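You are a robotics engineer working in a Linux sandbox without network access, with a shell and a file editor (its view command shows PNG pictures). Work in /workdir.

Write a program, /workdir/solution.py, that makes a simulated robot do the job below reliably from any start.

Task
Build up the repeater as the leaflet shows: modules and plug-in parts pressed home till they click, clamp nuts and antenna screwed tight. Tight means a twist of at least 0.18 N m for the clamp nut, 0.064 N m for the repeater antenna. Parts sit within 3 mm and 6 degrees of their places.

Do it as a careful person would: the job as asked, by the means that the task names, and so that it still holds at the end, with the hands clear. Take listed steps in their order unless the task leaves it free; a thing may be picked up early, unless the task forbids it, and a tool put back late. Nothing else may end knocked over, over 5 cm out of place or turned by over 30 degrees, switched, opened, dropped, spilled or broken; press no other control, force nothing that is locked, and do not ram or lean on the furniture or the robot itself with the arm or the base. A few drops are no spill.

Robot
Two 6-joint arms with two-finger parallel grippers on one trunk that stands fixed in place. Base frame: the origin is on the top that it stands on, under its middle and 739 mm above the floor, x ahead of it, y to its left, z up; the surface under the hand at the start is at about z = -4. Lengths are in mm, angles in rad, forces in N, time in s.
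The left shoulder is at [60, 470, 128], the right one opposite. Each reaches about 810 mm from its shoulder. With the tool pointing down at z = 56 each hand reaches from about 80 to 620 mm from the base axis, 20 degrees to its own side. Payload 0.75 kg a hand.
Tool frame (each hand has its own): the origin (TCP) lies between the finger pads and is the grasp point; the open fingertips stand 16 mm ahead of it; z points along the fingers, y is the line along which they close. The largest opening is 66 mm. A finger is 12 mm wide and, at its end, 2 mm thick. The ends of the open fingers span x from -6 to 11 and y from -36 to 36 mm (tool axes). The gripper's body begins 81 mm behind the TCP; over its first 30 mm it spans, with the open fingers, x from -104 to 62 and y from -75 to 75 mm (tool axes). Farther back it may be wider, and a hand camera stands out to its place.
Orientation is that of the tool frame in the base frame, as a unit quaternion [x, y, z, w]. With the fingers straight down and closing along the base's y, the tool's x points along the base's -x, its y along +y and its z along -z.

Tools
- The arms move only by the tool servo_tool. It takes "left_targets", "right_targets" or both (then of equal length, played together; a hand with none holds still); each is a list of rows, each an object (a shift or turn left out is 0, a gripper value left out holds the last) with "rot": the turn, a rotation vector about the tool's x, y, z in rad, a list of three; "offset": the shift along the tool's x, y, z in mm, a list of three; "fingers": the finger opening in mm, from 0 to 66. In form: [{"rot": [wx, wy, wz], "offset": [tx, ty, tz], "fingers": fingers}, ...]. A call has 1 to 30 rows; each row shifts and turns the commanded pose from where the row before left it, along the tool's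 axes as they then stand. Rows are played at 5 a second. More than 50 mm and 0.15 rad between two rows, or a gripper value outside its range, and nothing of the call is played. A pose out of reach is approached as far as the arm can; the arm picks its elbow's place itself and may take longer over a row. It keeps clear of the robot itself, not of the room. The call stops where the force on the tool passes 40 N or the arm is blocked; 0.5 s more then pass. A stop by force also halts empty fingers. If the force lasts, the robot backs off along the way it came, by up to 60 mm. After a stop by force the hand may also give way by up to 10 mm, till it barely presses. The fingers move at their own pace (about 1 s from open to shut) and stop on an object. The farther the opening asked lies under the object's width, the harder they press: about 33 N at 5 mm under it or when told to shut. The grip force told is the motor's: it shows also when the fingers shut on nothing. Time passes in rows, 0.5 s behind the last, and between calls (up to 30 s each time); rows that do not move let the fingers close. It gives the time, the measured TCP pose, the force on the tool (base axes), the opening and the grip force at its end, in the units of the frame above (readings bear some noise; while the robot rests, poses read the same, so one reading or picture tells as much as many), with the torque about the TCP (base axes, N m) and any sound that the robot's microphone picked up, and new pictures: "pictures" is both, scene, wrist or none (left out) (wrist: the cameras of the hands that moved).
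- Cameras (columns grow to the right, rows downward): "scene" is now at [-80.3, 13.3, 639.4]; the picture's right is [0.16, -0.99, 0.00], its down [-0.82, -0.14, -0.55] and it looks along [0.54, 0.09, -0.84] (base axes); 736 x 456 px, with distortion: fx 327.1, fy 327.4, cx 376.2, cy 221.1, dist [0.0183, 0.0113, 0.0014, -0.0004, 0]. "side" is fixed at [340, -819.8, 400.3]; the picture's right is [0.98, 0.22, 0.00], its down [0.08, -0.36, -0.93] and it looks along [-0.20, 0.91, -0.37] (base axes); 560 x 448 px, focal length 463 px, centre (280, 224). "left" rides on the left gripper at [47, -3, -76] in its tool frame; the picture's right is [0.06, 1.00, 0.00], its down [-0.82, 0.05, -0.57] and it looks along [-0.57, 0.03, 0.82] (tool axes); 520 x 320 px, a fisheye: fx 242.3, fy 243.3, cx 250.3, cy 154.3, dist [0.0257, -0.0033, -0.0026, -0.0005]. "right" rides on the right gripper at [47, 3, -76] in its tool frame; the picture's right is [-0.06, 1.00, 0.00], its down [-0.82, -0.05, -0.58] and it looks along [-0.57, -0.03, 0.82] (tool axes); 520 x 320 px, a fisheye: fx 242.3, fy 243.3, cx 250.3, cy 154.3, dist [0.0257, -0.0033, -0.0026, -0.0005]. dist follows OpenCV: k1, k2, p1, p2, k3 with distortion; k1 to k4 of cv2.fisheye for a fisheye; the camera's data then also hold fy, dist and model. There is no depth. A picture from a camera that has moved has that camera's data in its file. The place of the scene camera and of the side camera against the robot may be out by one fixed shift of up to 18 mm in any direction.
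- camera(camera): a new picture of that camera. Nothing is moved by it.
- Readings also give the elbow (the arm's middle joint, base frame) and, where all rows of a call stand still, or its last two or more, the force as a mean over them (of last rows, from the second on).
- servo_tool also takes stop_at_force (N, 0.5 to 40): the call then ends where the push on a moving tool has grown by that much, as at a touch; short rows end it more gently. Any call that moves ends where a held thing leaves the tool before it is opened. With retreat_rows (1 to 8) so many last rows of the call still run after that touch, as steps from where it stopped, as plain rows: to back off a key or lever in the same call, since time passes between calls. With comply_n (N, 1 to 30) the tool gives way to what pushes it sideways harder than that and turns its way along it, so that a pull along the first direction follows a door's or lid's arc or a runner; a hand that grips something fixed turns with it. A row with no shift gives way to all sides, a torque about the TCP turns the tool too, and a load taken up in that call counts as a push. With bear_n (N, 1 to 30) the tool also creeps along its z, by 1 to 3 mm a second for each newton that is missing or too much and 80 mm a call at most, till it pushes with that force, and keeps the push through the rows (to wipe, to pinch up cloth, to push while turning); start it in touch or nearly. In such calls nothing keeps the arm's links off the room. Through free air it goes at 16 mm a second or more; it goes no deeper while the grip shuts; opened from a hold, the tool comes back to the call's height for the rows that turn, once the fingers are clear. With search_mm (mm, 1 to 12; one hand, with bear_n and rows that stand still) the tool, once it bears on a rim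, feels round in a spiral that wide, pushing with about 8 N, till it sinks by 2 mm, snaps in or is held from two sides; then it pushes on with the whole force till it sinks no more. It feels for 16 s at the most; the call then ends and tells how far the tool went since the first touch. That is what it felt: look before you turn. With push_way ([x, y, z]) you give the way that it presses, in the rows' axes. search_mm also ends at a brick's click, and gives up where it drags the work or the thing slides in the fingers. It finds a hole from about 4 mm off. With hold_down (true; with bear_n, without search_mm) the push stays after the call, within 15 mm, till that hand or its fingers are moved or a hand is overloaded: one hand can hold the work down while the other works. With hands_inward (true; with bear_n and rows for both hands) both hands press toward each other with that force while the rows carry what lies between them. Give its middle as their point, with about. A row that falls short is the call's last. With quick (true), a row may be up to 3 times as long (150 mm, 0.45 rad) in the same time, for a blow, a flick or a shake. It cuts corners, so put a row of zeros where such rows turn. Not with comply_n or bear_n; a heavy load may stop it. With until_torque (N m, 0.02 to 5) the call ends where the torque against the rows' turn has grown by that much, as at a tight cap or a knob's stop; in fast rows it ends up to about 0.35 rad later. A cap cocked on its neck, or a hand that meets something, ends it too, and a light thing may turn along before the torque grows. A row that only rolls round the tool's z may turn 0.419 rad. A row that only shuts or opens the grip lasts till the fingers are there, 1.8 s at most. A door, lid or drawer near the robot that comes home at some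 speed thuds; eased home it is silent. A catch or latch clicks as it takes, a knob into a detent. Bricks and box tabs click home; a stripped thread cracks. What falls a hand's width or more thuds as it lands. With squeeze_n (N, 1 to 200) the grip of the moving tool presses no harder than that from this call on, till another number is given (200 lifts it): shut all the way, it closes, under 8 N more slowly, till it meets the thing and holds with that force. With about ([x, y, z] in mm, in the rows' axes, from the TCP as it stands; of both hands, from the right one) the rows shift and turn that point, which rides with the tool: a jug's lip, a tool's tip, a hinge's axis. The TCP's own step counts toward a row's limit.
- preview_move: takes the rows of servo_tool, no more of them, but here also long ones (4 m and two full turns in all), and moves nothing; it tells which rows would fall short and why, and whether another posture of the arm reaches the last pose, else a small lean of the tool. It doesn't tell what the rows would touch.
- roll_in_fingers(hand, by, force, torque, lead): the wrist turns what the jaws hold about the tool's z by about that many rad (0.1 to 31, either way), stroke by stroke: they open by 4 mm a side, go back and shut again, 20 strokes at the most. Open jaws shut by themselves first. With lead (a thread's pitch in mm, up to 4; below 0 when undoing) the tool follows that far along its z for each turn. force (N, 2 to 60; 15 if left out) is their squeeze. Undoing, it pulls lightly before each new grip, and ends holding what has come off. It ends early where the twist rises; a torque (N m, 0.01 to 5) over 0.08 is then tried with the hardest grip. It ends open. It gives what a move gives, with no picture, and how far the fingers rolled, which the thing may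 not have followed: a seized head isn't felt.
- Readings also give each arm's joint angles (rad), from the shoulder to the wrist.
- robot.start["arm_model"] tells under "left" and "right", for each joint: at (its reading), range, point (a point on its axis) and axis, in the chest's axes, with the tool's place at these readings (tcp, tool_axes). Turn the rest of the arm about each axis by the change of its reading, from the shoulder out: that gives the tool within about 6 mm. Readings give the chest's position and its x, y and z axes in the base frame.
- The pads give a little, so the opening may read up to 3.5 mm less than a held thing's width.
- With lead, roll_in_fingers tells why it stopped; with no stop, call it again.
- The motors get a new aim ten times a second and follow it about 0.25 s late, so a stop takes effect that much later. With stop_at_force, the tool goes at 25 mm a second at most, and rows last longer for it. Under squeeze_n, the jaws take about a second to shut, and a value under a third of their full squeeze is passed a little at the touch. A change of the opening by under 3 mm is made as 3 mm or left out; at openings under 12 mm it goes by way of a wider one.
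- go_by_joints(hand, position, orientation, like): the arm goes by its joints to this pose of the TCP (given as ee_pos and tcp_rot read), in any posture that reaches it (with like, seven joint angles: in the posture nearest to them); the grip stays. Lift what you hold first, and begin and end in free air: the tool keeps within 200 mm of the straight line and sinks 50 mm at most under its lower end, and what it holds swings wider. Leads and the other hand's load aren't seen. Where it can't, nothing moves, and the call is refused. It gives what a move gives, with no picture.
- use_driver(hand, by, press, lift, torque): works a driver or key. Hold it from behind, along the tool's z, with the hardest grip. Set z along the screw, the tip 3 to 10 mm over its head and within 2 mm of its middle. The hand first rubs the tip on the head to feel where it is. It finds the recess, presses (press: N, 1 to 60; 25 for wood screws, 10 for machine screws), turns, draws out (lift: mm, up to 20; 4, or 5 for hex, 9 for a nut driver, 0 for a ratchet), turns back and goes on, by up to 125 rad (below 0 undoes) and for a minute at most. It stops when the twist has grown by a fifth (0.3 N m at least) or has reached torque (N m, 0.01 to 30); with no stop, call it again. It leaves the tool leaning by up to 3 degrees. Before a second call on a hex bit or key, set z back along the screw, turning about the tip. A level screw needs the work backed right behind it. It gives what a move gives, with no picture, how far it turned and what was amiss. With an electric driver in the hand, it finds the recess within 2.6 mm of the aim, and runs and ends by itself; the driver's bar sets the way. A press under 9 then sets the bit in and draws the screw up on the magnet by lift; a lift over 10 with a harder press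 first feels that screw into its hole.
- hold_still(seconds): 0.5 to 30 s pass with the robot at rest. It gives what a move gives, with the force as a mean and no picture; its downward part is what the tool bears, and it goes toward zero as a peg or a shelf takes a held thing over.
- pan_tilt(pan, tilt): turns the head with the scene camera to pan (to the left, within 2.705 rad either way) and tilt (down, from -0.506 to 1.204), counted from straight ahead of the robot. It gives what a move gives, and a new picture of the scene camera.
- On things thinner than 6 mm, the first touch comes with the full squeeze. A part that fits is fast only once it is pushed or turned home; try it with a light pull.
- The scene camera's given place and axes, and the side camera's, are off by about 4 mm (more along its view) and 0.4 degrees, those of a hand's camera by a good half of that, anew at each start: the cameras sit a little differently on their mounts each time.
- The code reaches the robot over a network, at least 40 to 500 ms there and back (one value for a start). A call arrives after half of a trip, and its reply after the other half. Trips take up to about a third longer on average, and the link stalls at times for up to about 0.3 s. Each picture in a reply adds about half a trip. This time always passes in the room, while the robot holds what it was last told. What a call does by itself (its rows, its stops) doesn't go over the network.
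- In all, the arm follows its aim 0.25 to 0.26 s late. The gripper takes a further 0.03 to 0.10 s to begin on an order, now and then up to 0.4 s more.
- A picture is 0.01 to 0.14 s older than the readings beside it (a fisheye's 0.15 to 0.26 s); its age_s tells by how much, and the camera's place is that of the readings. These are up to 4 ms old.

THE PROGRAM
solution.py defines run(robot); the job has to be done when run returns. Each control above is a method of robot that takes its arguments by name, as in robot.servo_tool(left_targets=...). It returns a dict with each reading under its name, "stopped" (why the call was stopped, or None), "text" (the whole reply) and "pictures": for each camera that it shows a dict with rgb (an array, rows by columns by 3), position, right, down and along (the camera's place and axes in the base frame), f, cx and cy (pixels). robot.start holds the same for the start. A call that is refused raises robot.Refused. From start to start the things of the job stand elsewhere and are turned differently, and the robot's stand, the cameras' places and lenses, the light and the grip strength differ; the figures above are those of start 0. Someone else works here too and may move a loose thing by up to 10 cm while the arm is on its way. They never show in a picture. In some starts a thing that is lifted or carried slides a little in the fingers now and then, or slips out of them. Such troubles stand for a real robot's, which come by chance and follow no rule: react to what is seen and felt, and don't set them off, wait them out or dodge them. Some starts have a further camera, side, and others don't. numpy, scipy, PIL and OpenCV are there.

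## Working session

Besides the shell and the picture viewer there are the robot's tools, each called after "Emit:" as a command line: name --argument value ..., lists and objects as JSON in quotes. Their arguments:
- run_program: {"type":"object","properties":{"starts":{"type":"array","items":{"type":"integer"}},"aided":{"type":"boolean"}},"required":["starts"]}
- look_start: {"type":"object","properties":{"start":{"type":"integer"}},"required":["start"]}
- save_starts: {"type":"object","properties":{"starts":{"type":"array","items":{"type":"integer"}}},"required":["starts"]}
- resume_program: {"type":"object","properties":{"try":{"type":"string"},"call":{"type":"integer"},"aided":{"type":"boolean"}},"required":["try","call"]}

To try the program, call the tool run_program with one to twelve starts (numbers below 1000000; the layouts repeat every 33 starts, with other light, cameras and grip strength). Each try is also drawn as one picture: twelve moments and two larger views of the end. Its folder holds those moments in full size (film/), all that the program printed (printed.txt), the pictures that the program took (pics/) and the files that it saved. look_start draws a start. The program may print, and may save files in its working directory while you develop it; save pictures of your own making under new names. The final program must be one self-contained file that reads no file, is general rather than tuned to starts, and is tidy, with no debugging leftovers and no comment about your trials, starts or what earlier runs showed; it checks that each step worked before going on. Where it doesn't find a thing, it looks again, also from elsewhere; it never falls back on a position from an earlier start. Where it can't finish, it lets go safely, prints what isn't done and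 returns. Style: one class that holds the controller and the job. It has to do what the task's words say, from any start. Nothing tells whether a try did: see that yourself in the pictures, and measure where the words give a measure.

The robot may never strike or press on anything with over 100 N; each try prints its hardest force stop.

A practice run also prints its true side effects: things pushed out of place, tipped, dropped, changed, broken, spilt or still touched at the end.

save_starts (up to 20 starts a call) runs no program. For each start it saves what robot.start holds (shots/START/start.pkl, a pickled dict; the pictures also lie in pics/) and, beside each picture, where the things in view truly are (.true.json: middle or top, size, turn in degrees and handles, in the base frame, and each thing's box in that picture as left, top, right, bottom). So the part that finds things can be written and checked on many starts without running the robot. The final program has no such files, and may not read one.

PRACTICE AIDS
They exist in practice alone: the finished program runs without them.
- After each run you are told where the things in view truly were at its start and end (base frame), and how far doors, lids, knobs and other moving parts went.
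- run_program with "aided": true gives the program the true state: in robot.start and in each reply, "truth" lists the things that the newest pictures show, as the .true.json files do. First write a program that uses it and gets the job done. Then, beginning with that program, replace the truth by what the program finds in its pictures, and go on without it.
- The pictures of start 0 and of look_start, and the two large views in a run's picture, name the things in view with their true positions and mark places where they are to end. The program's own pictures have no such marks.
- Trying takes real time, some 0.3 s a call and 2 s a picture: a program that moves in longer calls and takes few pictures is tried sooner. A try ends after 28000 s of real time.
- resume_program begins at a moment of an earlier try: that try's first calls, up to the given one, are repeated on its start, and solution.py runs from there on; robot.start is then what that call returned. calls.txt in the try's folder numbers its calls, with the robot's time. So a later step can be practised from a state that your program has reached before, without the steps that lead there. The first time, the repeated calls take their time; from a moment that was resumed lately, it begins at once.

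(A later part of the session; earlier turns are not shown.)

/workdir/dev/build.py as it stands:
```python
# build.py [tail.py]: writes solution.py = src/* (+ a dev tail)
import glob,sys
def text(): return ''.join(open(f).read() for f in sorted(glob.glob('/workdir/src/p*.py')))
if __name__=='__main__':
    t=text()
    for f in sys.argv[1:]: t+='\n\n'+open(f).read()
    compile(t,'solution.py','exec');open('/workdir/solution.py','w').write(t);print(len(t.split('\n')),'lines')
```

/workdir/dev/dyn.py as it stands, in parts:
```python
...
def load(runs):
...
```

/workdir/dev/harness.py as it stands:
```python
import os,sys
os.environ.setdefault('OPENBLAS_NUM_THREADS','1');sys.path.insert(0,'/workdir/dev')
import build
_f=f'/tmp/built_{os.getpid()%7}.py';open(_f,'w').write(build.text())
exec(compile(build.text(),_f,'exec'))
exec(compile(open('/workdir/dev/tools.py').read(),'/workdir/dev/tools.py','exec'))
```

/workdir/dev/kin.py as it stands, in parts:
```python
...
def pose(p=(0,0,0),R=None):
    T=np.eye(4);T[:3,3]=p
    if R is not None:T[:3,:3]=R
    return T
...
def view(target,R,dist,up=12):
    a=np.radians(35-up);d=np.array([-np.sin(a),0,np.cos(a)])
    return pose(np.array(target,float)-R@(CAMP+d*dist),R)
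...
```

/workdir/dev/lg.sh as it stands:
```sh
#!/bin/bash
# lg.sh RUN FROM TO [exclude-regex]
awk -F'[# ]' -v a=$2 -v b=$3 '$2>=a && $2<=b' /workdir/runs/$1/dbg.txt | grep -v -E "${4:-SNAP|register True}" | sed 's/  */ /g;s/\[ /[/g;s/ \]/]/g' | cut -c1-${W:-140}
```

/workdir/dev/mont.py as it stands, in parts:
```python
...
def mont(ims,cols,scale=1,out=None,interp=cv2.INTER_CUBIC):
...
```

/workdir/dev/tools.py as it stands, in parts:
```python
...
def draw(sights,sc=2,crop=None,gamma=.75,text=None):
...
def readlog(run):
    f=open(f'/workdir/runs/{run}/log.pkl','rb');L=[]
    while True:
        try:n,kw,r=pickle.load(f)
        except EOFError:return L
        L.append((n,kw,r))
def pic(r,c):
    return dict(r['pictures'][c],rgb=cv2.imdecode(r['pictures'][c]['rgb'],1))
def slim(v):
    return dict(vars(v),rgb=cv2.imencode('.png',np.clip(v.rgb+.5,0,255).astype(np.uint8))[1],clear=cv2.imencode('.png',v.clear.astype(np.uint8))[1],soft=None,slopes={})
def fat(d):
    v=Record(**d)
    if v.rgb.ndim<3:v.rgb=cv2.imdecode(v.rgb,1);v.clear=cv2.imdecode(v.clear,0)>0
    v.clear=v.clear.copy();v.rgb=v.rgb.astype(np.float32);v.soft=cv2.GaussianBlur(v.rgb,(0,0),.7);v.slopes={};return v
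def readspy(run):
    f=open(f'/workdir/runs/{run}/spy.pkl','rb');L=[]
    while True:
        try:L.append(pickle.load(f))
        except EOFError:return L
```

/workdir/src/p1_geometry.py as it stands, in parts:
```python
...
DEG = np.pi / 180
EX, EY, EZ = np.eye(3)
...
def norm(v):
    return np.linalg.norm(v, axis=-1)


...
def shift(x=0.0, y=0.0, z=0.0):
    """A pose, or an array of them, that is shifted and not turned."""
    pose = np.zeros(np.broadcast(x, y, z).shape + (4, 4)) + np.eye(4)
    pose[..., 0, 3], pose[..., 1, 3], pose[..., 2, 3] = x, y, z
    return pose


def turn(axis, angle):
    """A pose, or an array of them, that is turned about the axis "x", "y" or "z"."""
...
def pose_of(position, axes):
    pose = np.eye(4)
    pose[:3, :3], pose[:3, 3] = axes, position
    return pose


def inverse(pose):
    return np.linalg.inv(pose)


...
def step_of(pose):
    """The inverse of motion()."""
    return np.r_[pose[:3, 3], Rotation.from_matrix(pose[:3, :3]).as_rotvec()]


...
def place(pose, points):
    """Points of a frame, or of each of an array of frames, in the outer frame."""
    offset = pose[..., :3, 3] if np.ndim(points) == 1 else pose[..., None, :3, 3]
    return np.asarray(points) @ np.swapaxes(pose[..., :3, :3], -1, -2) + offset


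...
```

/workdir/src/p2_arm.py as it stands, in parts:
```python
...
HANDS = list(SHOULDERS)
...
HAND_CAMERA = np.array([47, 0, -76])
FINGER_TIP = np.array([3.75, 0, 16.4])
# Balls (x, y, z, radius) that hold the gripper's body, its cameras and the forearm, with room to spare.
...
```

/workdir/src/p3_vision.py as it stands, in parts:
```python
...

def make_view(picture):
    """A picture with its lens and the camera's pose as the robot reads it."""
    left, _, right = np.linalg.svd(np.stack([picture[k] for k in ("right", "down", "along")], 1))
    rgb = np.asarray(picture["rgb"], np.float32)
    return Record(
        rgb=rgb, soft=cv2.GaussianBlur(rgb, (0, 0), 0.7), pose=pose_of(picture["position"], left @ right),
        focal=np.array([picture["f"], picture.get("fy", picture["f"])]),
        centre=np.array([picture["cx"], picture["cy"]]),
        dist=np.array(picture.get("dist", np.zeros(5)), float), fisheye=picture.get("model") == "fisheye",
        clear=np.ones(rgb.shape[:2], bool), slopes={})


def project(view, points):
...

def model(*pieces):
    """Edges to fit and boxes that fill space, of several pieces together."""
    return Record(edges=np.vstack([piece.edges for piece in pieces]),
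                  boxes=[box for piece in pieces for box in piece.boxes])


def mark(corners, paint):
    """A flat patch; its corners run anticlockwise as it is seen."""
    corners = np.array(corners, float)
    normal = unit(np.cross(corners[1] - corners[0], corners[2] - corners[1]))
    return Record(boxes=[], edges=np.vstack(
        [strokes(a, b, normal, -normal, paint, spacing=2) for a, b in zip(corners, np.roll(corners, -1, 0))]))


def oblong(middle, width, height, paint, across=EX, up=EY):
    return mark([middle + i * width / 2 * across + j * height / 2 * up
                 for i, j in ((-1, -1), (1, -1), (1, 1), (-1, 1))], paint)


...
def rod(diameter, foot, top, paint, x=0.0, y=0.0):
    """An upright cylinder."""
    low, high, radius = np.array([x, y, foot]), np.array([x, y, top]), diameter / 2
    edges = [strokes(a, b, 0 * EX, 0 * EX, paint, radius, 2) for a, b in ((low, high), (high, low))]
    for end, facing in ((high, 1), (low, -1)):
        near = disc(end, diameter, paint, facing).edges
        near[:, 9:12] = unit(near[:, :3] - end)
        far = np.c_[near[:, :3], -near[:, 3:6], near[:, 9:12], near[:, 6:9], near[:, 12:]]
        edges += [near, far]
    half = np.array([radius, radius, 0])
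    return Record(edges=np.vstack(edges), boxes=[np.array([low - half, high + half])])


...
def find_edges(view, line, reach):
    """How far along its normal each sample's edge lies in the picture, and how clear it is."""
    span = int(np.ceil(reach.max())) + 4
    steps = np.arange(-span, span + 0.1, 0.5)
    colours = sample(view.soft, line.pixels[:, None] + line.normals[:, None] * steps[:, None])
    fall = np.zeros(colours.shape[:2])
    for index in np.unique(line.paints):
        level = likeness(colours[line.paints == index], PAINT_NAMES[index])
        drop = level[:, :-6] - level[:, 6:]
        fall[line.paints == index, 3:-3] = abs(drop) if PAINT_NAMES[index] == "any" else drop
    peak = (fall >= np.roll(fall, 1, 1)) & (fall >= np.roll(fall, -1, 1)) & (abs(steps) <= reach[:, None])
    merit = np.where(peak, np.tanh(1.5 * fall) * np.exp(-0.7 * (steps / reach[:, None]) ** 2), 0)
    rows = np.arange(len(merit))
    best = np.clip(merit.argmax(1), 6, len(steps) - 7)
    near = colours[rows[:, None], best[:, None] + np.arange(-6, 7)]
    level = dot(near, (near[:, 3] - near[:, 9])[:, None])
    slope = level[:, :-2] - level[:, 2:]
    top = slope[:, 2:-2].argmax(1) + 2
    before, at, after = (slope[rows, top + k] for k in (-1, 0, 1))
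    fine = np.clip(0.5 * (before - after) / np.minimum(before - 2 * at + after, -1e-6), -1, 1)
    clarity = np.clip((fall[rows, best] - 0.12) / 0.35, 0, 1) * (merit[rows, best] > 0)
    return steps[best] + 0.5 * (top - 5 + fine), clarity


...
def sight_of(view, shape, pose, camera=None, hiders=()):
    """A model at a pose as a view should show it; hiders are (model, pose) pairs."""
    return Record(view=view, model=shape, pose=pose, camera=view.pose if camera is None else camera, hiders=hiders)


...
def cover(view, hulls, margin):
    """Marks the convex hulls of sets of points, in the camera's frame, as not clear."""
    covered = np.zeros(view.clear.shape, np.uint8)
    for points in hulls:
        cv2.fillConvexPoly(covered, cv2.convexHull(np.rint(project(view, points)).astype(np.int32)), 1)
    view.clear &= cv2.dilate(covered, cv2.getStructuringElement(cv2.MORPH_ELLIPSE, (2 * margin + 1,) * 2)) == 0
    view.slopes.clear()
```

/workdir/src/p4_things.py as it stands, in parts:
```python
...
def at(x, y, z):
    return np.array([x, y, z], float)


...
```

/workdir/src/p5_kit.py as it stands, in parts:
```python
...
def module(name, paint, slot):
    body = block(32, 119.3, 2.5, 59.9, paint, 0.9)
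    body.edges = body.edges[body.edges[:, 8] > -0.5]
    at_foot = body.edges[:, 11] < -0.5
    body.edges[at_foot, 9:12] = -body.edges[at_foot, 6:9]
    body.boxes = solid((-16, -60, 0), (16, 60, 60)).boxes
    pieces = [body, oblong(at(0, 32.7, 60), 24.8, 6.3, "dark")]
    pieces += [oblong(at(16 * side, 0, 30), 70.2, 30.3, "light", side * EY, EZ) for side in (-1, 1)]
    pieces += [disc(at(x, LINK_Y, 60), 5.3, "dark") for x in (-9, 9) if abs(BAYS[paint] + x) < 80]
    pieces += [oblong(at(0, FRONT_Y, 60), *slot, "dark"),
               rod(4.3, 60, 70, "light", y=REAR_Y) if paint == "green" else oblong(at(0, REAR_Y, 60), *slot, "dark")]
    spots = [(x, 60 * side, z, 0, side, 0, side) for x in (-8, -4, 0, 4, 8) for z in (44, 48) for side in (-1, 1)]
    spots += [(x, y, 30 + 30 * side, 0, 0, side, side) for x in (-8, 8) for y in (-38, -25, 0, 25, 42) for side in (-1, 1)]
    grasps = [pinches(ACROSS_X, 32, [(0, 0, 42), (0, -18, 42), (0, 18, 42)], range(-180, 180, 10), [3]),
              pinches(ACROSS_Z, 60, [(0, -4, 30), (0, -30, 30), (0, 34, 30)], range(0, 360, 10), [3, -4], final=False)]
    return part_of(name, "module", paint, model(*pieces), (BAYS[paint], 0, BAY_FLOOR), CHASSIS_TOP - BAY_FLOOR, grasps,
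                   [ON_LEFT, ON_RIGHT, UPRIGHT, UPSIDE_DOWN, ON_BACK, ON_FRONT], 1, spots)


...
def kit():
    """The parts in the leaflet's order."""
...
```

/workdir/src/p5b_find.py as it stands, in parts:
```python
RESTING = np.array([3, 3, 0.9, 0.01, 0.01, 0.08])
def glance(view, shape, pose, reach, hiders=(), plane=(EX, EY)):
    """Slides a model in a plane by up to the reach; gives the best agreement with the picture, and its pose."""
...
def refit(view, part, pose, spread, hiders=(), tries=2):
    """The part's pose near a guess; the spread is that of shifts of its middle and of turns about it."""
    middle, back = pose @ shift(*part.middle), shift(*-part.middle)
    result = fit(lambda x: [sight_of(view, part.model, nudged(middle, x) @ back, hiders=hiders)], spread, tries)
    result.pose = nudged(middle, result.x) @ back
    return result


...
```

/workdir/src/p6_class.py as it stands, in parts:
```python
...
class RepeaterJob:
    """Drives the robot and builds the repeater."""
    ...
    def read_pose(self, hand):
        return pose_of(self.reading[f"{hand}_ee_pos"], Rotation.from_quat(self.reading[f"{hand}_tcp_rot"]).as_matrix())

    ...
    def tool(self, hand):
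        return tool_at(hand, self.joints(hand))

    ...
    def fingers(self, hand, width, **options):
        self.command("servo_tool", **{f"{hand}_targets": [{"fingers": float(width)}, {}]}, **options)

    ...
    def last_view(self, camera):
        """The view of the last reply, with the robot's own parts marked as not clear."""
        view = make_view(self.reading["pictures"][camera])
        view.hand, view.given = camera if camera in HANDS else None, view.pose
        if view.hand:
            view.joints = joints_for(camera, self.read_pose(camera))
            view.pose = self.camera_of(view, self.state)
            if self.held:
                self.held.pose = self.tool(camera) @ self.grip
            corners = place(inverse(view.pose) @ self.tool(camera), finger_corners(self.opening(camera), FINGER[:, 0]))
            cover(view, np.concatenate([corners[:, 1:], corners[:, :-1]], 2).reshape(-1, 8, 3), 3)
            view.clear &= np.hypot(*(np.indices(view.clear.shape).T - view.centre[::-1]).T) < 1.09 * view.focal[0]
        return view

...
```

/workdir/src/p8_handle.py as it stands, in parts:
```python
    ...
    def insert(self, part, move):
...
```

View /workdir/v/a.png

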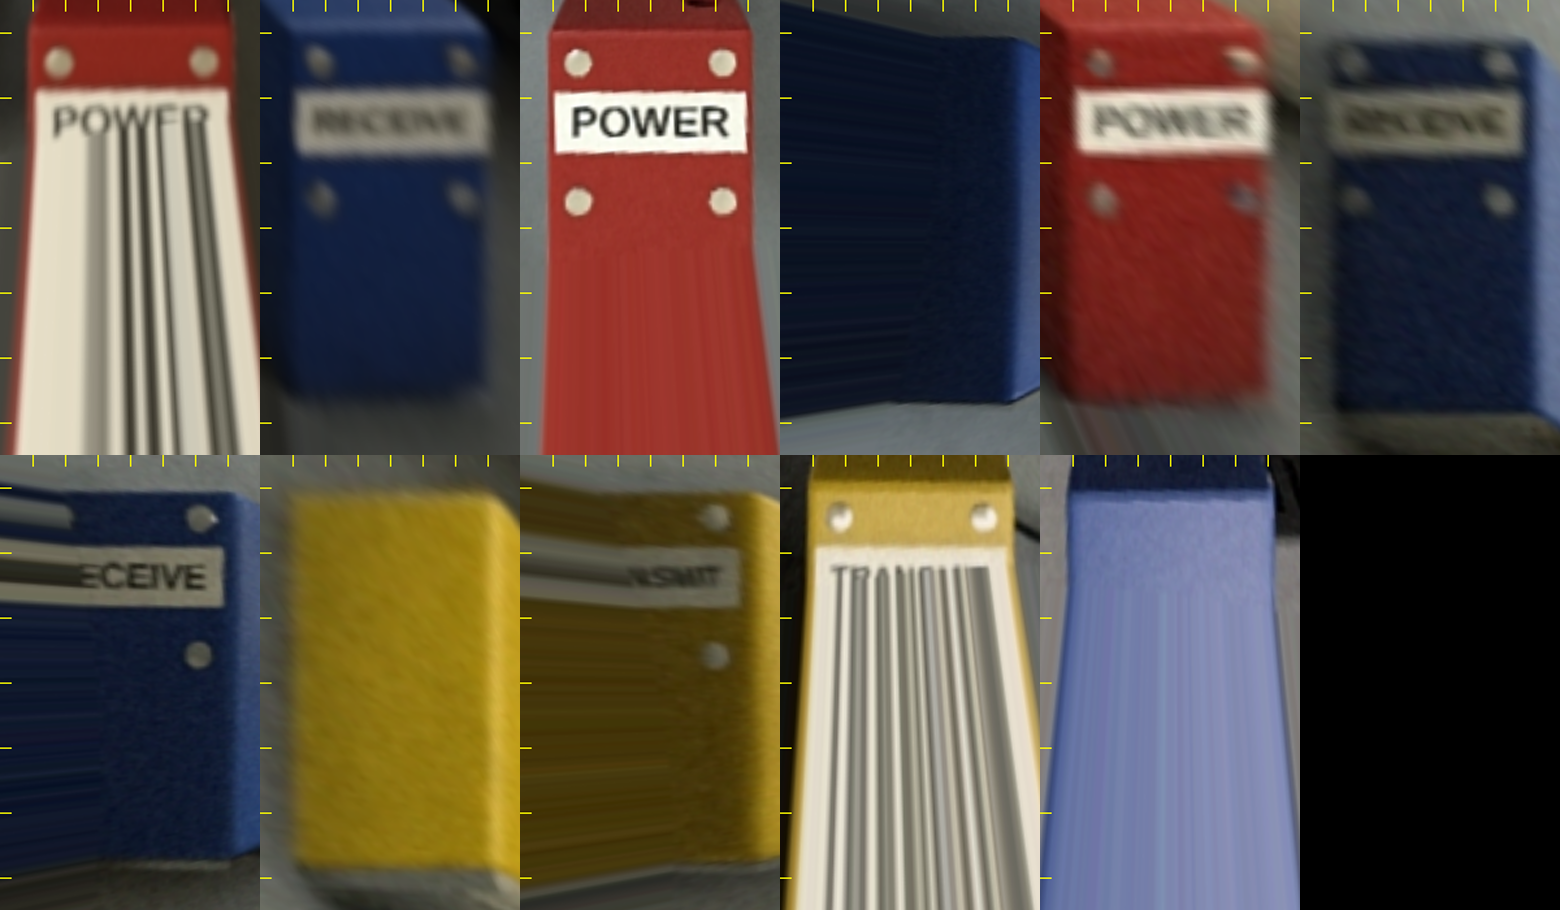

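```bash
cd /workdir && cat > dev/ed.py <<'E'
def sub(f,a,b,n=1):
    f='/workdir/'+f if '/' in f else __import__('glob').glob(f'/workdir/src/{f}_*.py')[0]
    t=open(f).read();assert t.count(a)>=1,('missing',a[:60]);assert n==0 or t.count(a)==n,(t.count(a),a[:60]);open(f,'w').write(t.replace(a,b))
def swap(f,name,new):
    """replace def name (function or method) by new text"""
    import re
    f='/workdir/'+f if '/' in f else __import__('glob').glob(f'/workdir/src/{f}_*.py')[0]
    L=open(f).read().split('\n');i=[k for k,l in enumerate(L) if re.match(rf'(    )?def {name}\(',l)];assert len(i)==1,(name,i);i=i[0]
    ind=len(L[i])-len(L[i].lstrip());k=i+1
    while k<len(L) and (not L[k].strip() or len(L[k])-len(L[k].lstrip())>ind):k+=1
    while not L[k-1].strip():k-=1
    new=new.strip('\n').split('\n') if new.strip() else []
    if not new:
        while k<len(L)-1 and not L[k].strip():k+=1
    open(f,'w').write('\n'.join(L[:i]+new+L[k:]))
E
python - <<'E'
import sys;sys.path.insert(0,'dev')
from ed import *
swap('p3','model','''
def model(*pieces):
    """Edges to fit and boxes that fill space, of several pieces together."""
    edges = []
    for piece in pieces:
        others = [box for other in pieces if other is not piece and piece.boxes for box in other.boxes]
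        points, others = piece.edges[:, None, :3], np.reshape(others, (-1, 2, 3))
        edges.append(piece.edges[~((points > others[:, 0] - 0.2) & (points < others[:, 1] + 0.2)).all(2).any(1)])
    return Record(edges=np.vstack(edges), boxes=[box for piece in pieces for box in piece.boxes])
''')
swap('p3','disc','''
def disc(middle, diameter, paint, up=EY):
    count = int(np.clip(diameter * 1.5, 10, 24))
    angles = np.arange(count)[:, None] * 2 * np.pi / count
    return mark(middle + diameter / 2 / np.cos(np.pi / count) * (np.cos(angles) * EX + np.sin(angles) * up), paint)
''')
sub('p3','disc(end, diameter, paint, facing)','disc(end, diameter, paint, facing * EY)')
sub('p5','''    pieces = [body, oblong(at(0, 32.7, 60), 24.8, 6.3, "dark")]
''','''    pieces = [body, oblong(at(0, 32.7, 60), 24.8, 6.3, "dark"), oblong(at(0, -60, 46.1), 29.8, 9.6, "light", up=EZ)]
    pieces += [disc(at(x, -60, z), 4.2, "light", EZ) for x in (-11, 11) for z in (34.1, 55.1)]
''')
sub('p6','''            cover(view, np.concatenate([corners[:, 1:], corners[:, :-1]], 2).reshape(-1, 8, 3), 3)
            view.clear &= np.hypot(*(np.indices(view.clear.shape).T - view.centre[::-1]).T) < 1.09 * view.focal[0]
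''','''            cover(view, np.concatenate([corners[:, 1:], corners[:, :-1]], 2).reshape(-1, 8, 3), 3)
''')
swap('p3','make_view','''
def make_view(picture):
    """A picture with its lens and the camera's pose as the robot reads it."""
    left, _, right = np.linalg.svd(np.stack([picture[k] for k in ("right", "down", "along")], 1))
    rgb, fisheye = np.asarray(picture["rgb"], np.float32), picture.get("model") == "fisheye"
    v, u = np.indices(rgb.shape[:2])
    return Record(
        rgb=rgb, soft=cv2.GaussianBlur(rgb, (0, 0), 0.7), pose=pose_of(picture["position"], left @ right),
        focal=np.array([picture["f"], picture.get("fy", picture["f"])]), centre=np.array([picture["cx"], picture["cy"]]),
        dist=np.array(picture.get("dist", np.zeros(5)), float), fisheye=fisheye, slopes={},
        clear=np.hypot(u - picture["cx"], v - picture["cy"]) * fisheye < 1.09 * picture["f"])
''')
E
cat > dev/t6.py <<'E'
from harness import *
K={p.name:p for p in kit()};ims=[];out=[]
for run in ('012_start9','012_start0','012_start8','012_start2'):
    L=[r for n,kw,r in readlog(run) if 'refused' not in r];j=RepeaterJob(Record(start=L[0]))
    for h in HANDS:j.mounts[h]=inverse(j.read_pose(h))@make_view(pic(L[0],h)).pose
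    c=0
    for tag,n,k in readspy(run):
        if tag=='pick':c=0
        if tag!='check_grip' or c>2:continue
        p=K[k['name']];j.state=k['state'];j.reading=L[n];h=k['view']['hand'];T=j.tool(h)
        v=make_view(pic(L[n],h));v.pose=k['view']['pose']
        if c==0:g=g0=inverse(T)@k['pose'];line=f'{run[9:]} {n} {p.name[:9]:9}'
        r=refit(v,p,T@g,np.kron(np.eye(2),T[:3,:3])*[1.5,.6,1.5,.012,.02,.012]);g=inverse(T)@r.pose
        d=step_of(inverse(g0@shift(*p.middle))@g@shift(*p.middle))*U
        if c==0:print('\n'+line,end='')
        print(f' | {r.share:.2f}/{r.sought[0]:.0f} s{r.strain:.1f} {d[0]:.1f} {d[1]:.1f} {d[2]:.1f} r{d[3]:.1f}',end='');c+=1
        out.append((run,n,p.name,slim(v),T,g,r.share))
        if r.share<.72:ims.append(draw([sight_of(v,p.model,r.pose)],2,300,text=f'{run[9:]} {n} {r.share:.2f}'))
mont(ims[:24],6,1,'/workdir/v/a.png');pickle.dump(out,open('/workdir/dev/held.pkl','wb'))
E
python dev/t6.py
```

```text
9 24 power mod | 0.90/105 s0.7 0.4 -0.1 -0.3 r0.1 | 0.55/105 s4.3 -5.0 2.8 -0.5 r-0.2
9 36 power mod | 0.77/153 s1.0 -0.2 -0.8 1.1 r-0.4 | 0.80/153 s0.8 0.2 -0.8 1.2 r-0.3 | 0.82/153 s0.2 0.2 -0.8 1.1 r-0.4
9 59 receiver  | 0.77/109 s0.4 0.0 0.2 -0.3 r0.3 | 0.78/109 s0.3 0.0 -0.0 -0.1 r0.2 | 0.76/109 s0.3 0.0 0.0 -0.2 r0.2
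9 86 control m | 0.88/114 s0.5 0.3 -0.2 -0.3 r0.0 | 0.74/114 s0.3 0.1 -0.1 -0.3 r-0.1
9 98 control m | 0.72/120 s0.9 -0.2 -1.1 0.4 r-0.2 | 0.69/120 s0.5 -0.2 -1.3 0.6 r-0.2 | 0.72/120 s0.3 -0.2 -1.5 0.7 r-0.3
9 123 transmitt | 0.89/105 s3.8 -5.4 0.0 -0.3 r-0.1 | 0.89/105 s0.4 -5.7 0.0 -0.4 r-0.1
9 135 transmitt | 0.82/125 s0.5 -0.2 -0.2 0.1 r0.1 | 0.75/125 s0.4 0.0 -0.3 0.1 r0.1 | 0.70/124 s0.2 0.1 -0.3 0.2 r0.1
9 163 clamp bar | 0.89/32 s1.4 -0.9 0.1 -1.3 r0.1
9 171 orange li | 0.72/55 s0.7 -0.1 0.9 0.2 r0.1 | 0.61/55 s0.8 -0.4 0.2 -0.1 r-0.3 | 0.60/55 s0.5 -0.3 0.5 -0.0 r0.2
9 203 white lin | 0.93/53 s0.7 -0.3 -0.1 0.3 r0.5 | 0.74/55 s1.0 -0.1 -0.7 1.3 r0.1 | 0.78/55 s0.2 -0.0 -0.6 1.2 r-0.1
9 230 black lin | 0.89/53 s0.8 -0.2 -0.5 -0.6 r0.5 | 0.70/53 s1.1 0.0 -0.7 -0.4 r1.7 | 0.64/52 s1.1 0.1 -0.6 -0.2 r2.9
9 257 rear fuse | 0.75/47 s0.7 -0.0 0.8 -0.1 r-0.3 | 0.77/47 s0.6 0.0 0.4 0.0 r-0.8
9 270 rear fuse | 0.57/33 s1.4 0.1 -1.8 0.8 r0.0 | 0.60/33 s0.8 0.1 -1.3 0.4 r0.7 | 0.66/33 s0.5 0.1 -1.6 1.0 r0.5
9 301 front fus | 0.67/41 s1.0 -0.1 0.9 0.5 r-0.8 | 0.57/41 s0.6 -0.1 1.4 0.6 r-1.4
9 315 front fus | 0.51/33 s1.0 0.3 -1.3 0.3 r0.1 | 0.56/33 s0.4 0.2 -1.0 0.2 r0.4 | 0.59/33 s1.0 0.1 -1.6 1.1 r-0.4
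9 345 teal crys | 0.58/61 s1.7 1.3 -1.6 0.4 r-0.4 | 0.69/61 s0.5 1.4 -2.0 0.3 r-0.7
9 357 teal crys | 0.67/44 s0.6 0.1 -0.4 0.5 r-0.2 | 0.52/44 s0.4 0.1 -0.5 0.3 r-0.5
0 23 power mod | 0.90/106 s0.7 0.6 0.2 -0.3 r0.0 | 0.87/106 s0.2 0.6 0.3 -0.3 r0.1
0 35 power mod | 0.61/131 s0.5 -0.0 -0.5 0.0 r-0.1 | 0.54/131 s0.1 0.0 -0.5 0.0 r-0.1 | 0.53/131 s0.2 0.1 -0.5 -0.0 r-0.2
0 61 receiver  | 0.75/93 s0.8 -0.1 -0.3 -0.3 r-0.3
8 22 power mod | 0.69/126 s0.2 -0.0 0.2 0.2 r-0.0 | 0.70/126 s0.3 0.1 0.2 0.4 r-0.1 | 0.71/126 s0.3 0.0 0.0 0.5 r-0.3
8 47 receiver  | 0.74/153 s0.8 0.2 -0.2 -0.1 r-0.0 | 0.78/153 s0.4 0.1 -0.2 -0.2 r-0.2
8 60 transmitt | 0.70/153 s0.9 0.2 -0.5 -0.2 r0.0 | 0.86/153 s0.9 0.1 -0.3 -0.3 r-0.2
8 70 transmitt | 0.71/124 s0.9 -0.1 -1.0 0.6 r-0.3 | 0.66/124 s0.3 -0.1 -0.9 0.8 r-0.1 | 0.68/124 s0.4 0.1 -0.9 0.9 r-0.1
8 92 clamp bar | 0.82/33 s0.5 0.7 -0.0 0.2 r-0.0 | 0.77/33 s0.5 1.2 0.1 0.6 r-0.1 | 0.81/33 s0.4 1.7 0.1 0.5 r-0.1
8 112 orange li | 0.85/73 s1.4 -0.0 -1.4 1.5 r-0.4 | 0.86/73 s0.6 -0.0 -1.4 1.6 r-0.3
8 124 orange li | 0.80/57 s1.1 -0.3 0.3 -0.6 r-1.0 | 0.76/57 s1.3 -0.5 -1.4 -0.4 r-0.7 | 0.70/57 s0.3 -0.5 -1.4 -0.4 r-0.4
8 142 white lin | 0.84/71 s0.9 -0.2 0.2 0.1 r-0.6 | 0.86/71 s0.9 -0.1 0.0 0.1 r-0.5
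8 156 white lin | 0.52/52 s0.9 0.5 -0.2 0.2 r0.3 | 0.92/53 s0.8 0.3 -0.7 1.1 r-0.1 | 0.97/53 s0.3 0.3 -0.7 1.1 r0.2
8 182 black lin | 0.84/65 s0.4 0.2 -0.0 0.3 r-0.1 | 0.81/65 s0.5 0.0 0.1 0.2 r-0.5
8 192 black lin | 0.78/46 s0.6 0.0 -0.5 0.1 r0.4 | 0.73/46 s1.0 0.2 -0.7 -0.1 r0.8 | 0.75/46 s0.6 0.1 -0.5 -0.3 r1.3
8 227 front fus | 0.69/41 s1.1 -0.1 0.9 0.6 r-0.8
8 241 purple cr | 0.64/54 s0.8 0.1 -0.3 -0.1 r-0.2 | 0.67/54 s0.3 0.1 -0.5 -0.2 r0.2
8 253 purple cr | 0.63/43 s0.4 -0.0 0.4 -0.3 r-0.1 | 0.77/43 s0.5 0.2 0.6 -0.4 r-0.3 | 0.62/44 s0.4 0.3 0.6 -0.3 r-0.7
8 278 brown cry | 0.63/58 s0.7 0.0 -0.7 0.8 r-0.0 | 0.64/58 s0.4 0.1 -1.1 1.1 r-0.2
8 288 brown cry | 0.64/47 s1.5 0.0 -1.0 1.8 r-0.5 | 0.71/46 s1.6 0.2 -0.7 1.7 r1.2 | 0.71/47 s0.4 0.1 -0.8 2.4 r1.3
8 322 pink crys | 0.52/54 s0.5 -0.2 0.0 -0.5 r-0.3 | 0.58/55 s0.3 -0.2 0.3 -0.4 r-0.5
8 334 pink crys | 0.54/43 s0.9 0.1 -0.9 0.6 r-0.5 | 0.48/43 s0.5 0.3 -0.9 0.7 r-1.0 | 0.71/43 s1.0 0.2 -0.4 -0.0 r-0.1
8 363 squelch k | 0.76/34 s0.6 -0.1 0.1 0.4 r0.4 | 0.70/34 s1.3 -0.4 1.0 -0.4 r1.4 | 0.64/34 s0.7 -0.3 0.8 0.3 r1.9
8 389 plan key  | 0.64/38 s0.9 -1.2 -0.2 -0.3 r-0.2 | 0.63/38 s0.9 -1.0 -0.2 0.3 r0.4 | 0.63/38 s0.4 -0.5 -0.1 0.2 r0.5
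2 25 receiver  | 0.91/108 s0.4 0.2 -0.1 -0.1 r-0.1 | 0.94/108 s0.3 0.3 -0.2 -0.1 r-0.1
2 37 receiver  | 0.75/102 s1.5 0.1 1.4 1.5 r0.1 | 0.74/102 s0.5 0.4 1.4 1.5 r0.1 | 0.75/102 s0.3 0.4 1.6 1.7 r0.1
2 61 control m | 0.90/115 s0.4 -0.2 -0.1 -0.1 r-0.0 | 0.88/115 s0.2 -0.2 -0.1 -0.2 r-0.1
2 73 control m | 0.74/112 s1.0 0.1 0.6 1.2 r-0.2 | 0.69/112 s0.7 -0.0 0.7 1.3 r-0.2 | 0.66/112 s0.5 -0.1 1.1 1.5 r-0.1
2 98 clamp bar | 0.92/33 s0.9 0.4 -0.3 -0.4 r-0.0 | 0.77/33 s0.3 0.7 -0.3 -0.6 r-0.1 | 0.58/33 s0.5 0.9 -0.2 -0.1 r-0.1
2 118 orange li | 0.85/70 s0.8 -0.0 0.6 0.5 r-0.6 | 0.89/70 s0.5 0.0 1.0 0.6 r-1.0
2 130 orange li | 0.78/48 s0.5 -0.1 0.3 -0.1 r-0.5 | 0.81/48 s0.4 0.1 0.2 0.1 r-0.3 | 0.82/48 s0.5 0.2 -0.0 -0.3 r-0.6
2 157 white lin | 0.44/70 s0.8 0.3 0.0 -0.2 r0.0 | 0.53/70 s0.7 0.7 -0.7 -0.3 r0.1
2 171 white lin | 0.50/54 s0.7 -0.0 -0.7 0.1 r0.3 | 0.76/55 s0.4 -0.0 -1.0 0.5 r0.3 | 0.78/55 s0.2 0.0 -1.1 0.6 r0.3
2 197 black lin | 0.89/69 s0.6 0.1 -0.2 -0.1 r-0.5
```

View /workdir/v/a.png

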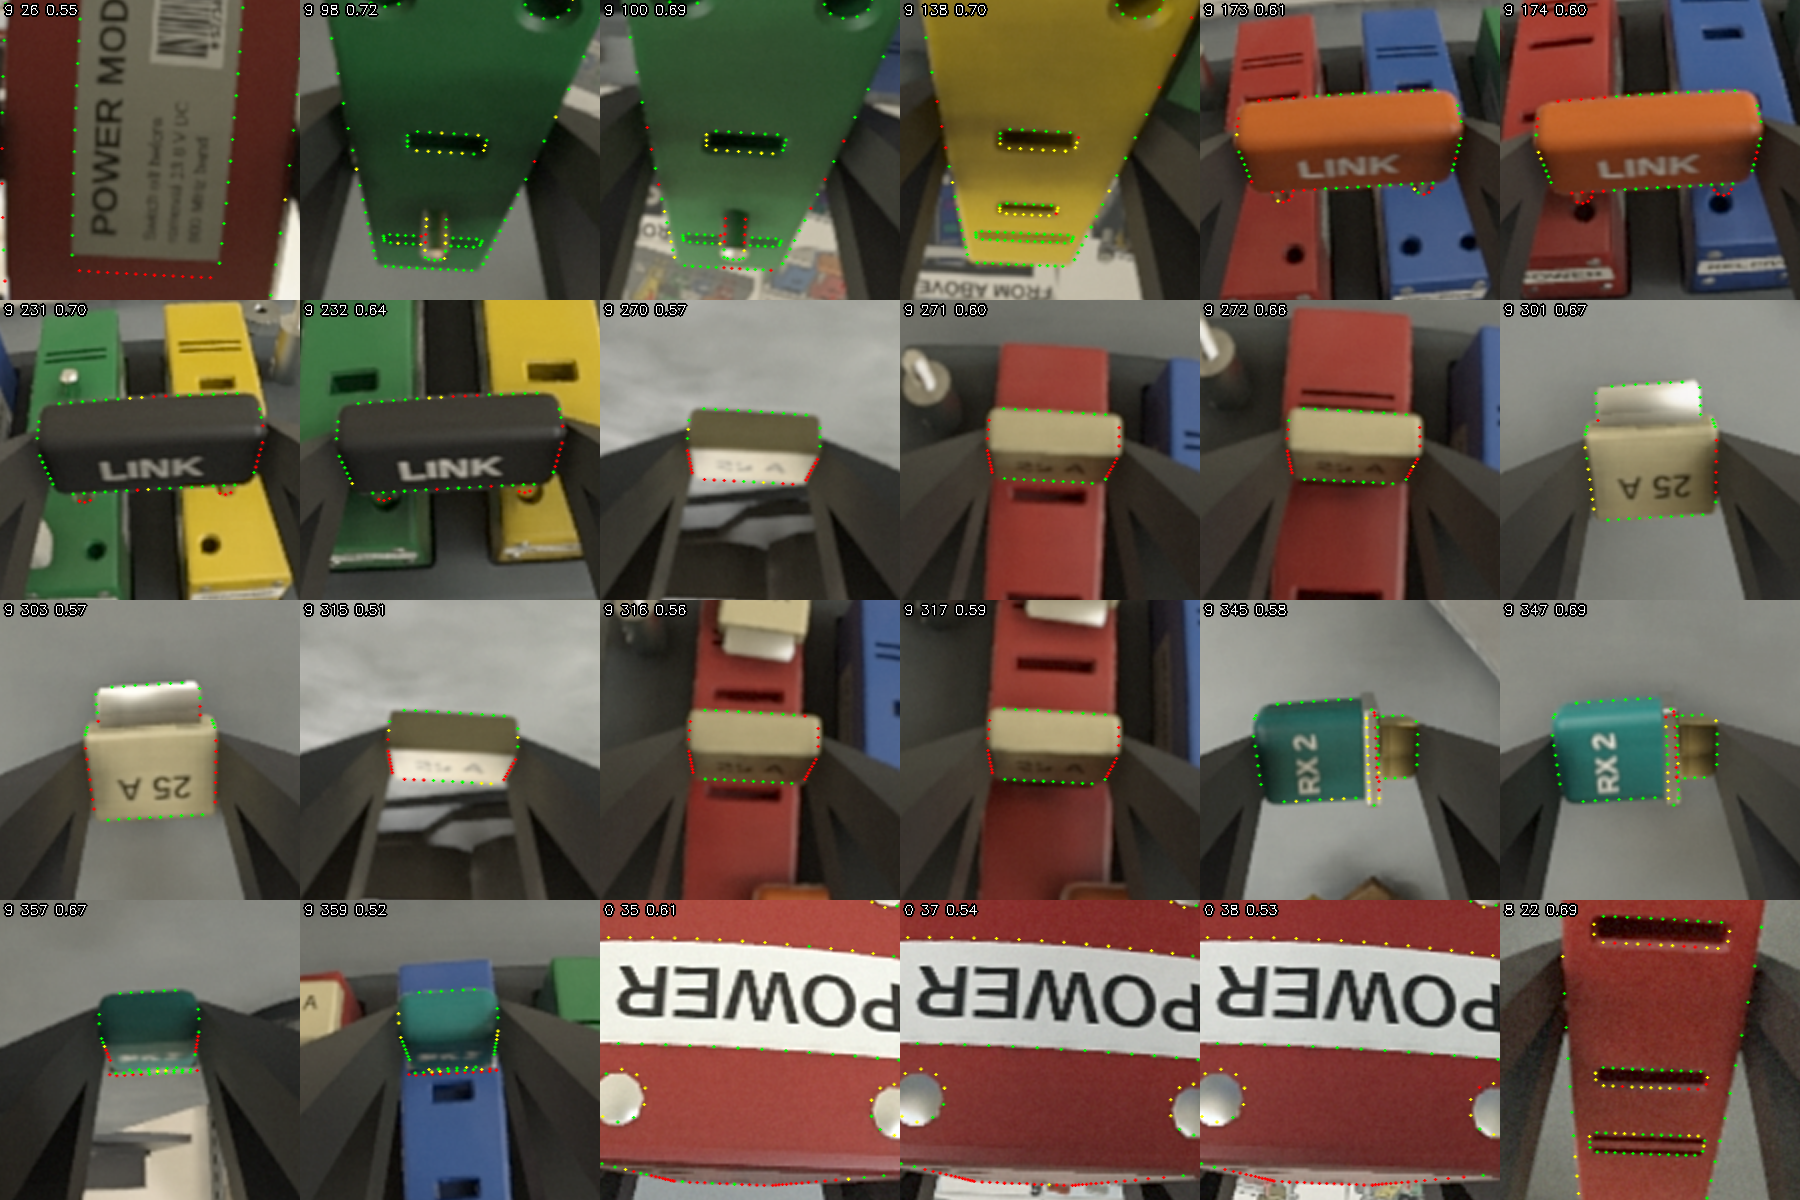

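```bash
cd /workdir && python - <<'E'
import sys;sys.path.insert(0,'dev')
from ed import *
sub('p5','oblong(at(0, -60, 46.1), 29.8, 9.6,','oblong(at(0, -60, 46.1), 29.8, 9.3,')
sub('p5','disc(at(x, -60, z), 4.2, "light", EZ) for x in (-11, 11) for z in (34.1, 55.1)','disc(at(x, -60, z), 4, "light", EZ) for x in (-11, 11) for z in (34.1, 55)')
sub('p3','fisheye=fisheye, slopes={},','fisheye=fisheye, slopes={}, lenient=False,')
sub('p3','''    peak = (fall >= np.roll(fall, 1, 1))''','''    if view.lenient:
        change = norm(np.log((colours[:, :-6] + 12) / (colours[:, 6:] + 12)))
        fall[:, 3:-3] = np.maximum(fall[:, 3:-3], 0.5 * np.tanh(2.5 * change))
    peak = (fall >= np.roll(fall, 1, 1))''')
open('src/p5b_find.py','a').write('''

def find_grip(view, part, tool, grip, expected):
    """How a part sits in the fingers. If it fits worse than expected where it sat, it is sought where it may have slid."""
    spread = np.kron(np.eye(2), tool[:3, :3]) * [1.5, 0.6, 1.5, 0.012, 0.02, 0.012]
    result = refit(view, part, tool @ grip, spread)
    if result.share > expected - 0.08 and result.strain < 2.5:
        return result
    x, z, angle = (a.ravel() for a in np.meshgrid(range(-18, 19, 6), range(-12, 25, 6), np.arange(-24, 25, 8) * DEG))
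    pivot = tool @ shift(*PAD)
    poses = pivot @ shift(x, 0, z) @ turn("y", angle) @ shift(*-PAD) @ grip
    poses = poses[(abs(place(inverse(poses), pivot[:3, 3]) - part.middle) < part.size / 2 + 7).all(1)]

    def unlikely(pose):
        step = step_of(inverse(pivot) @ pose @ inverse(grip) @ shift(*PAD))
        return 0.004 * norm(step[:3]) + 0.4 * norm(step[3:])

    slid = best_of(view, part, poses, 3.5, spread * [2, 1, 2, 1, 2.5, 1], plane=tool[:3, :3:2].T, unlikely=unlikely)
    return slid if slid.share - unlikely(slid.pose) > result.share - unlikely(result.pose) + 0.03 else result
''')
swap('p5b','best_of','''
def best_of(view, part, poses, reach, spread, hiders=(), plane=(EX, EY), unlikely=lambda pose: 0):
    """The best fit from the few poses that look likeliest at a glance."""
    guesses = sorted((glance(view, part.model, pose, reach, hiders, plane) for pose in poses),
                     key=lambda guess: unlikely(guess[1]) - guess[0])
    return max((refit(view, part, pose, spread, hiders, 0) for _, pose in guesses[:5]),
               key=lambda result: result.share - unlikely(result.pose))
''')
sub('p2','FINGER_TIP = np.array([3.75, 0, 16.4])','FINGER_TIP, PAD = np.array([3.75, 0, 16.4]), np.array([3.5, 0, 11])')
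E
cat > dev/t7.py <<'E'
from harness import *
K={p.name:p for p in kit()};rng=np.random.default_rng(0);S=[];bad=0;t0=time.time();E=[];N=0
for run,n,name,d,T,g,sh in pickle.load(open('/workdir/dev/held.pkl','rb')):
    p=K[name];v=fat(d);v.lenient=True
    r=find_grip(v,p,T,g,0);g=inverse(T)@r.pose;S.append(r.share)
    r2=find_grip(v,p,T,g,2);e=step_of(inverse(r.pose)@r2.pose)*U
    if abs(e).max()>1.5:print('JUMP',run,n,name,f'{r.share:.2f} {r2.share:.2f}',e)
    a=rng.uniform(-1.1,1.1);m=rng.uniform(4,14 if p.kind=='module' else 8)
    r3=find_grip(v,p,T,shift(-m*np.sin(a),0,-m*np.cos(a))@g,r.share);tip=shift(z=0 if p.kind in('module','bar','knob') else -p.depth);e=step_of(inverse(r.pose@tip)@r3.pose@tip)*U;N+=1
    if abs(e[:2]).max()>1.3 or abs(e[2])>2.5:print('slip',run[9:],n,name,f'{m:.0f} {r.share:.2f} {r3.share:.2f}',e[:4].round(1))
print(N,np.percentile(S,[0,5,25,50]),time.time()-t0)
E
python dev/t7.py
```

```text
slip 9 163 clamp bar 8 0.90 0.93 [-2.3 -0.  -0.7  0.1]
slip 9 232 black link 5 0.75 0.68 [ 0.5 -1.7  2.1 -0.1]
JUMP 012_start9 357 teal crystal 0.74 0.92 [-0.07  6.87  0.73 19.03  0.14  0.1 ]
slip 9 357 teal crystal 6 0.74 0.92 [-0.1  9.5  1.  18.9]
JUMP 012_start9 359 teal crystal 0.66 0.81 [ 0.27  6.01 -6.14  8.79  0.05  0.08]
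JUMP 012_start0 38 power module 0.73 0.80 [-0.11 -1.47 -2.06 -1.98 -0.03  0.11]
slip 8 92 clamp bar 4 0.82 0.85 [ 3.   0.   0.7 -0. ]
JUMP 012_start8 94 clamp bar 0.79 0.83 [ 2.84 -0.05 -0.69 -0.04  0.36 -0.03]
slip 8 94 clamp bar 4 0.79 0.81 [ 2.7 -0.1  0.4 -0.1]
slip 8 95 clamp bar 6 0.81 0.78 [-1.9 -0.   1.8 -0.1]
slip 8 241 purple crystal 7 0.61 0.55 [-0.1 -3.5 -2.3  0.1]
slip 8 253 purple crystal 4 0.75 0.92 [-0.1 11.4  2.  22.3]
slip 8 254 purple crystal 6 0.76 0.70 [ 0.1 -0.8  3.5  1. ]
slip 8 255 purple crystal 8 0.73 0.72 [ 0.1 -1.   4.4  1.9]
slip 8 278 brown crystal 5 0.64 0.64 [-0.  -2.6 -0.9 -0.1]
slip 8 279 brown crystal 7 0.62 0.61 [-0.1 -3.7  2.5 -0.1]
slip 8 290 brown crystal 8 0.85 0.81 [-0.2 -1.9  5.4 -1. ]
slip 8 337 pink crystal 7 0.84 0.84 [-0.1 -0.8  4.3  1.5]
slip 8 389 plan key 6 0.75 0.73 [2.2 0.1 1.5 0.2]
slip 2 98 clamp bar 6 0.92 0.88 [ 3.2  0.   1.2 -0.1]
slip 2 99 clamp bar 7 0.78 0.78 [ 4.3  0.1  1.8 -0. ]
slip 2 100 clamp bar 5 0.58 0.61 [ 2.9 -0.   0.9 -0. ]
slip 2 157 white link 7 0.50 0.55 [ 0.8 -1.9  0.3  0. ]
122 [0.5  0.63 0.77 0.82] 47.63455295562744
```

```bash
cd /workdir && cat > dev/t8.py <<'E'
from harness import *
K={p.name:p for p in kit()};ims=[];want=sys.argv[2].split(',');raw=len(sys.argv)>3
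for run in sys.argv[1].split(','):
    for tag,n,k in readspy(run):
        p=K[k['name']]
        if tag in('rec','pick') and p.kind in want:
            v=fat(k['view']);v.lenient=False;r=refit(v,p,k['out'],RESTING)
            ims.append(draw([sight_of(v,p.model,r.pose)],4,300,text=f'{run[9:]} {n} {r.share:.2f}'))
mont(ims[:18],6,1,'/workdir/v/a.png')
E
python dev/t8.py 012_start9,012_start8 crystal,knob,key; dev/lg.sh 012_start2 98 112; dev/lg.sh 012_start8 95 104
```

```text
#98 334 check_grip clamp bar share 0.95/29 [0.16 -0.28 -0.23 -0.05 -0.73 0.05]
#99 339 register False [0.19 0.91] [119. 21.] [0. 0. 0. 0. 0. 0.] [-0.51 0.45 -0.18]
#99 339 check_grip clamp bar share 0.81/29 [0.28 0.08 0.91 -0.03 0.47 -0.1]
#99 339 WIDE share 0.83 [8.23 0.18 -0.69 0.01 1.83 -0.11]
#100 341 register False [0.48 0.75] [104. 23.] [0. 0. 0. 0. 0. 0.] [-0.51 0.45 -0.18]
#100 341 check_grip clamp bar share 0.65/31 [-0.19 -0. 0.74 0. 0.46 -0.]
#100 341 WIDE share 0.67 [1.74 0.01 0.62 0. 0.9 0.05]
#101 343 hover [0.19 -0.85 22.83 -0.2 0.16 -0.25] [8.5 -13.1 -0.4]
#102 345 first [0.03 0.16 17.36 0.02 -0.25 0.16] [2.1 -3.7 9.5]
#103 348 circle 0.8 [-0.29 -0.35 17.46 0.02 -0.25 0.08] [2.6 -3.8 -1.8]
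#104 352 circle 1.5 [0.01 -0.64 17.16 0.02 -0.25 0.16] [1.8 -1.2 -1.8]
#105 356 circle 2.3 [-2.84 0.54 15.51 0.2 0.23 0.08] [7.3 -9.7 2.3]
#106 359 push 3 [-2.8 1.97 8.88 0.33 -0.42 0.24] [-0.34 1.52 18.74]
#107 361 [([332.0, 69.0, 84.0], -89.0, 5, [69.0, 100.0])]
#107 361 register False [0.35 0.88] [85. 24.] [0. 0. 0. 0. 0. 0.] [-0.51 0.45 -0.18]
#107 361 check_grip clamp bar share 0.92/32 [-0.71 -0.05 -0.6 0.03 6.86 0.02]
#107 361 WIDE share 0.92 [-2.12 -0.04 -0.36 0. 6.69 0.]
#107 361 end [-5.35 1.11 8.69 0.27 6.52 0.28] [8.1 -12.9 -1.1]
#108 363 fingers 20 -> 20.5 0.1 tool-goal [-0.81 1.21 0.39 0.08 0.08 -0.] moved [0. -0. 0.2]
#95 270 check_grip clamp bar share 0.87/29 [0.52 -0. 0.06 -0.05 0.17 -0.04]
#96 272 hover [0.45 0.02 21.33 -0.19 0.22 -0.03] [1.1 -2.4 2.4]
#97 274 first [0.56 -0.07 18.86 0.12 -0.11 -0.03] [2.9 -4.1 13.6]
#98 277 circle 0.8 [1.33 -0.04 19.11 0.35 -0.36 0.13] [7.5 -9.6 2.8]
#99 280 circle 1.5 [1.99 -0.66 15.08 0.05 -0.03 -0.11] [9.2 -11.5 0.3]
#100 283 push 3 [1.88 -0.68 2.13 0.36 -0.2 -0.18] [3.08 -3.35 4.12]
#101 284 [([385.0, 126.0, 74.0], 94.0, 0, [69.0, 79.0])]
#101 284 check_grip clamp bar share 0.75/29 [0.1 -0.06 -0.15 -0.02 0.79 -0.1]
#101 284 end [2.22 -0.4 2.14 0.64 0.74 -0.29] [6. -4.3 -4.8]
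#102 285 fingers 20 -> 20.4 0.1 tool-goal [0.01 -1.06 0.59 0.07 -0.32 -0.07] moved [-0.12 -0.01 0.98]
```

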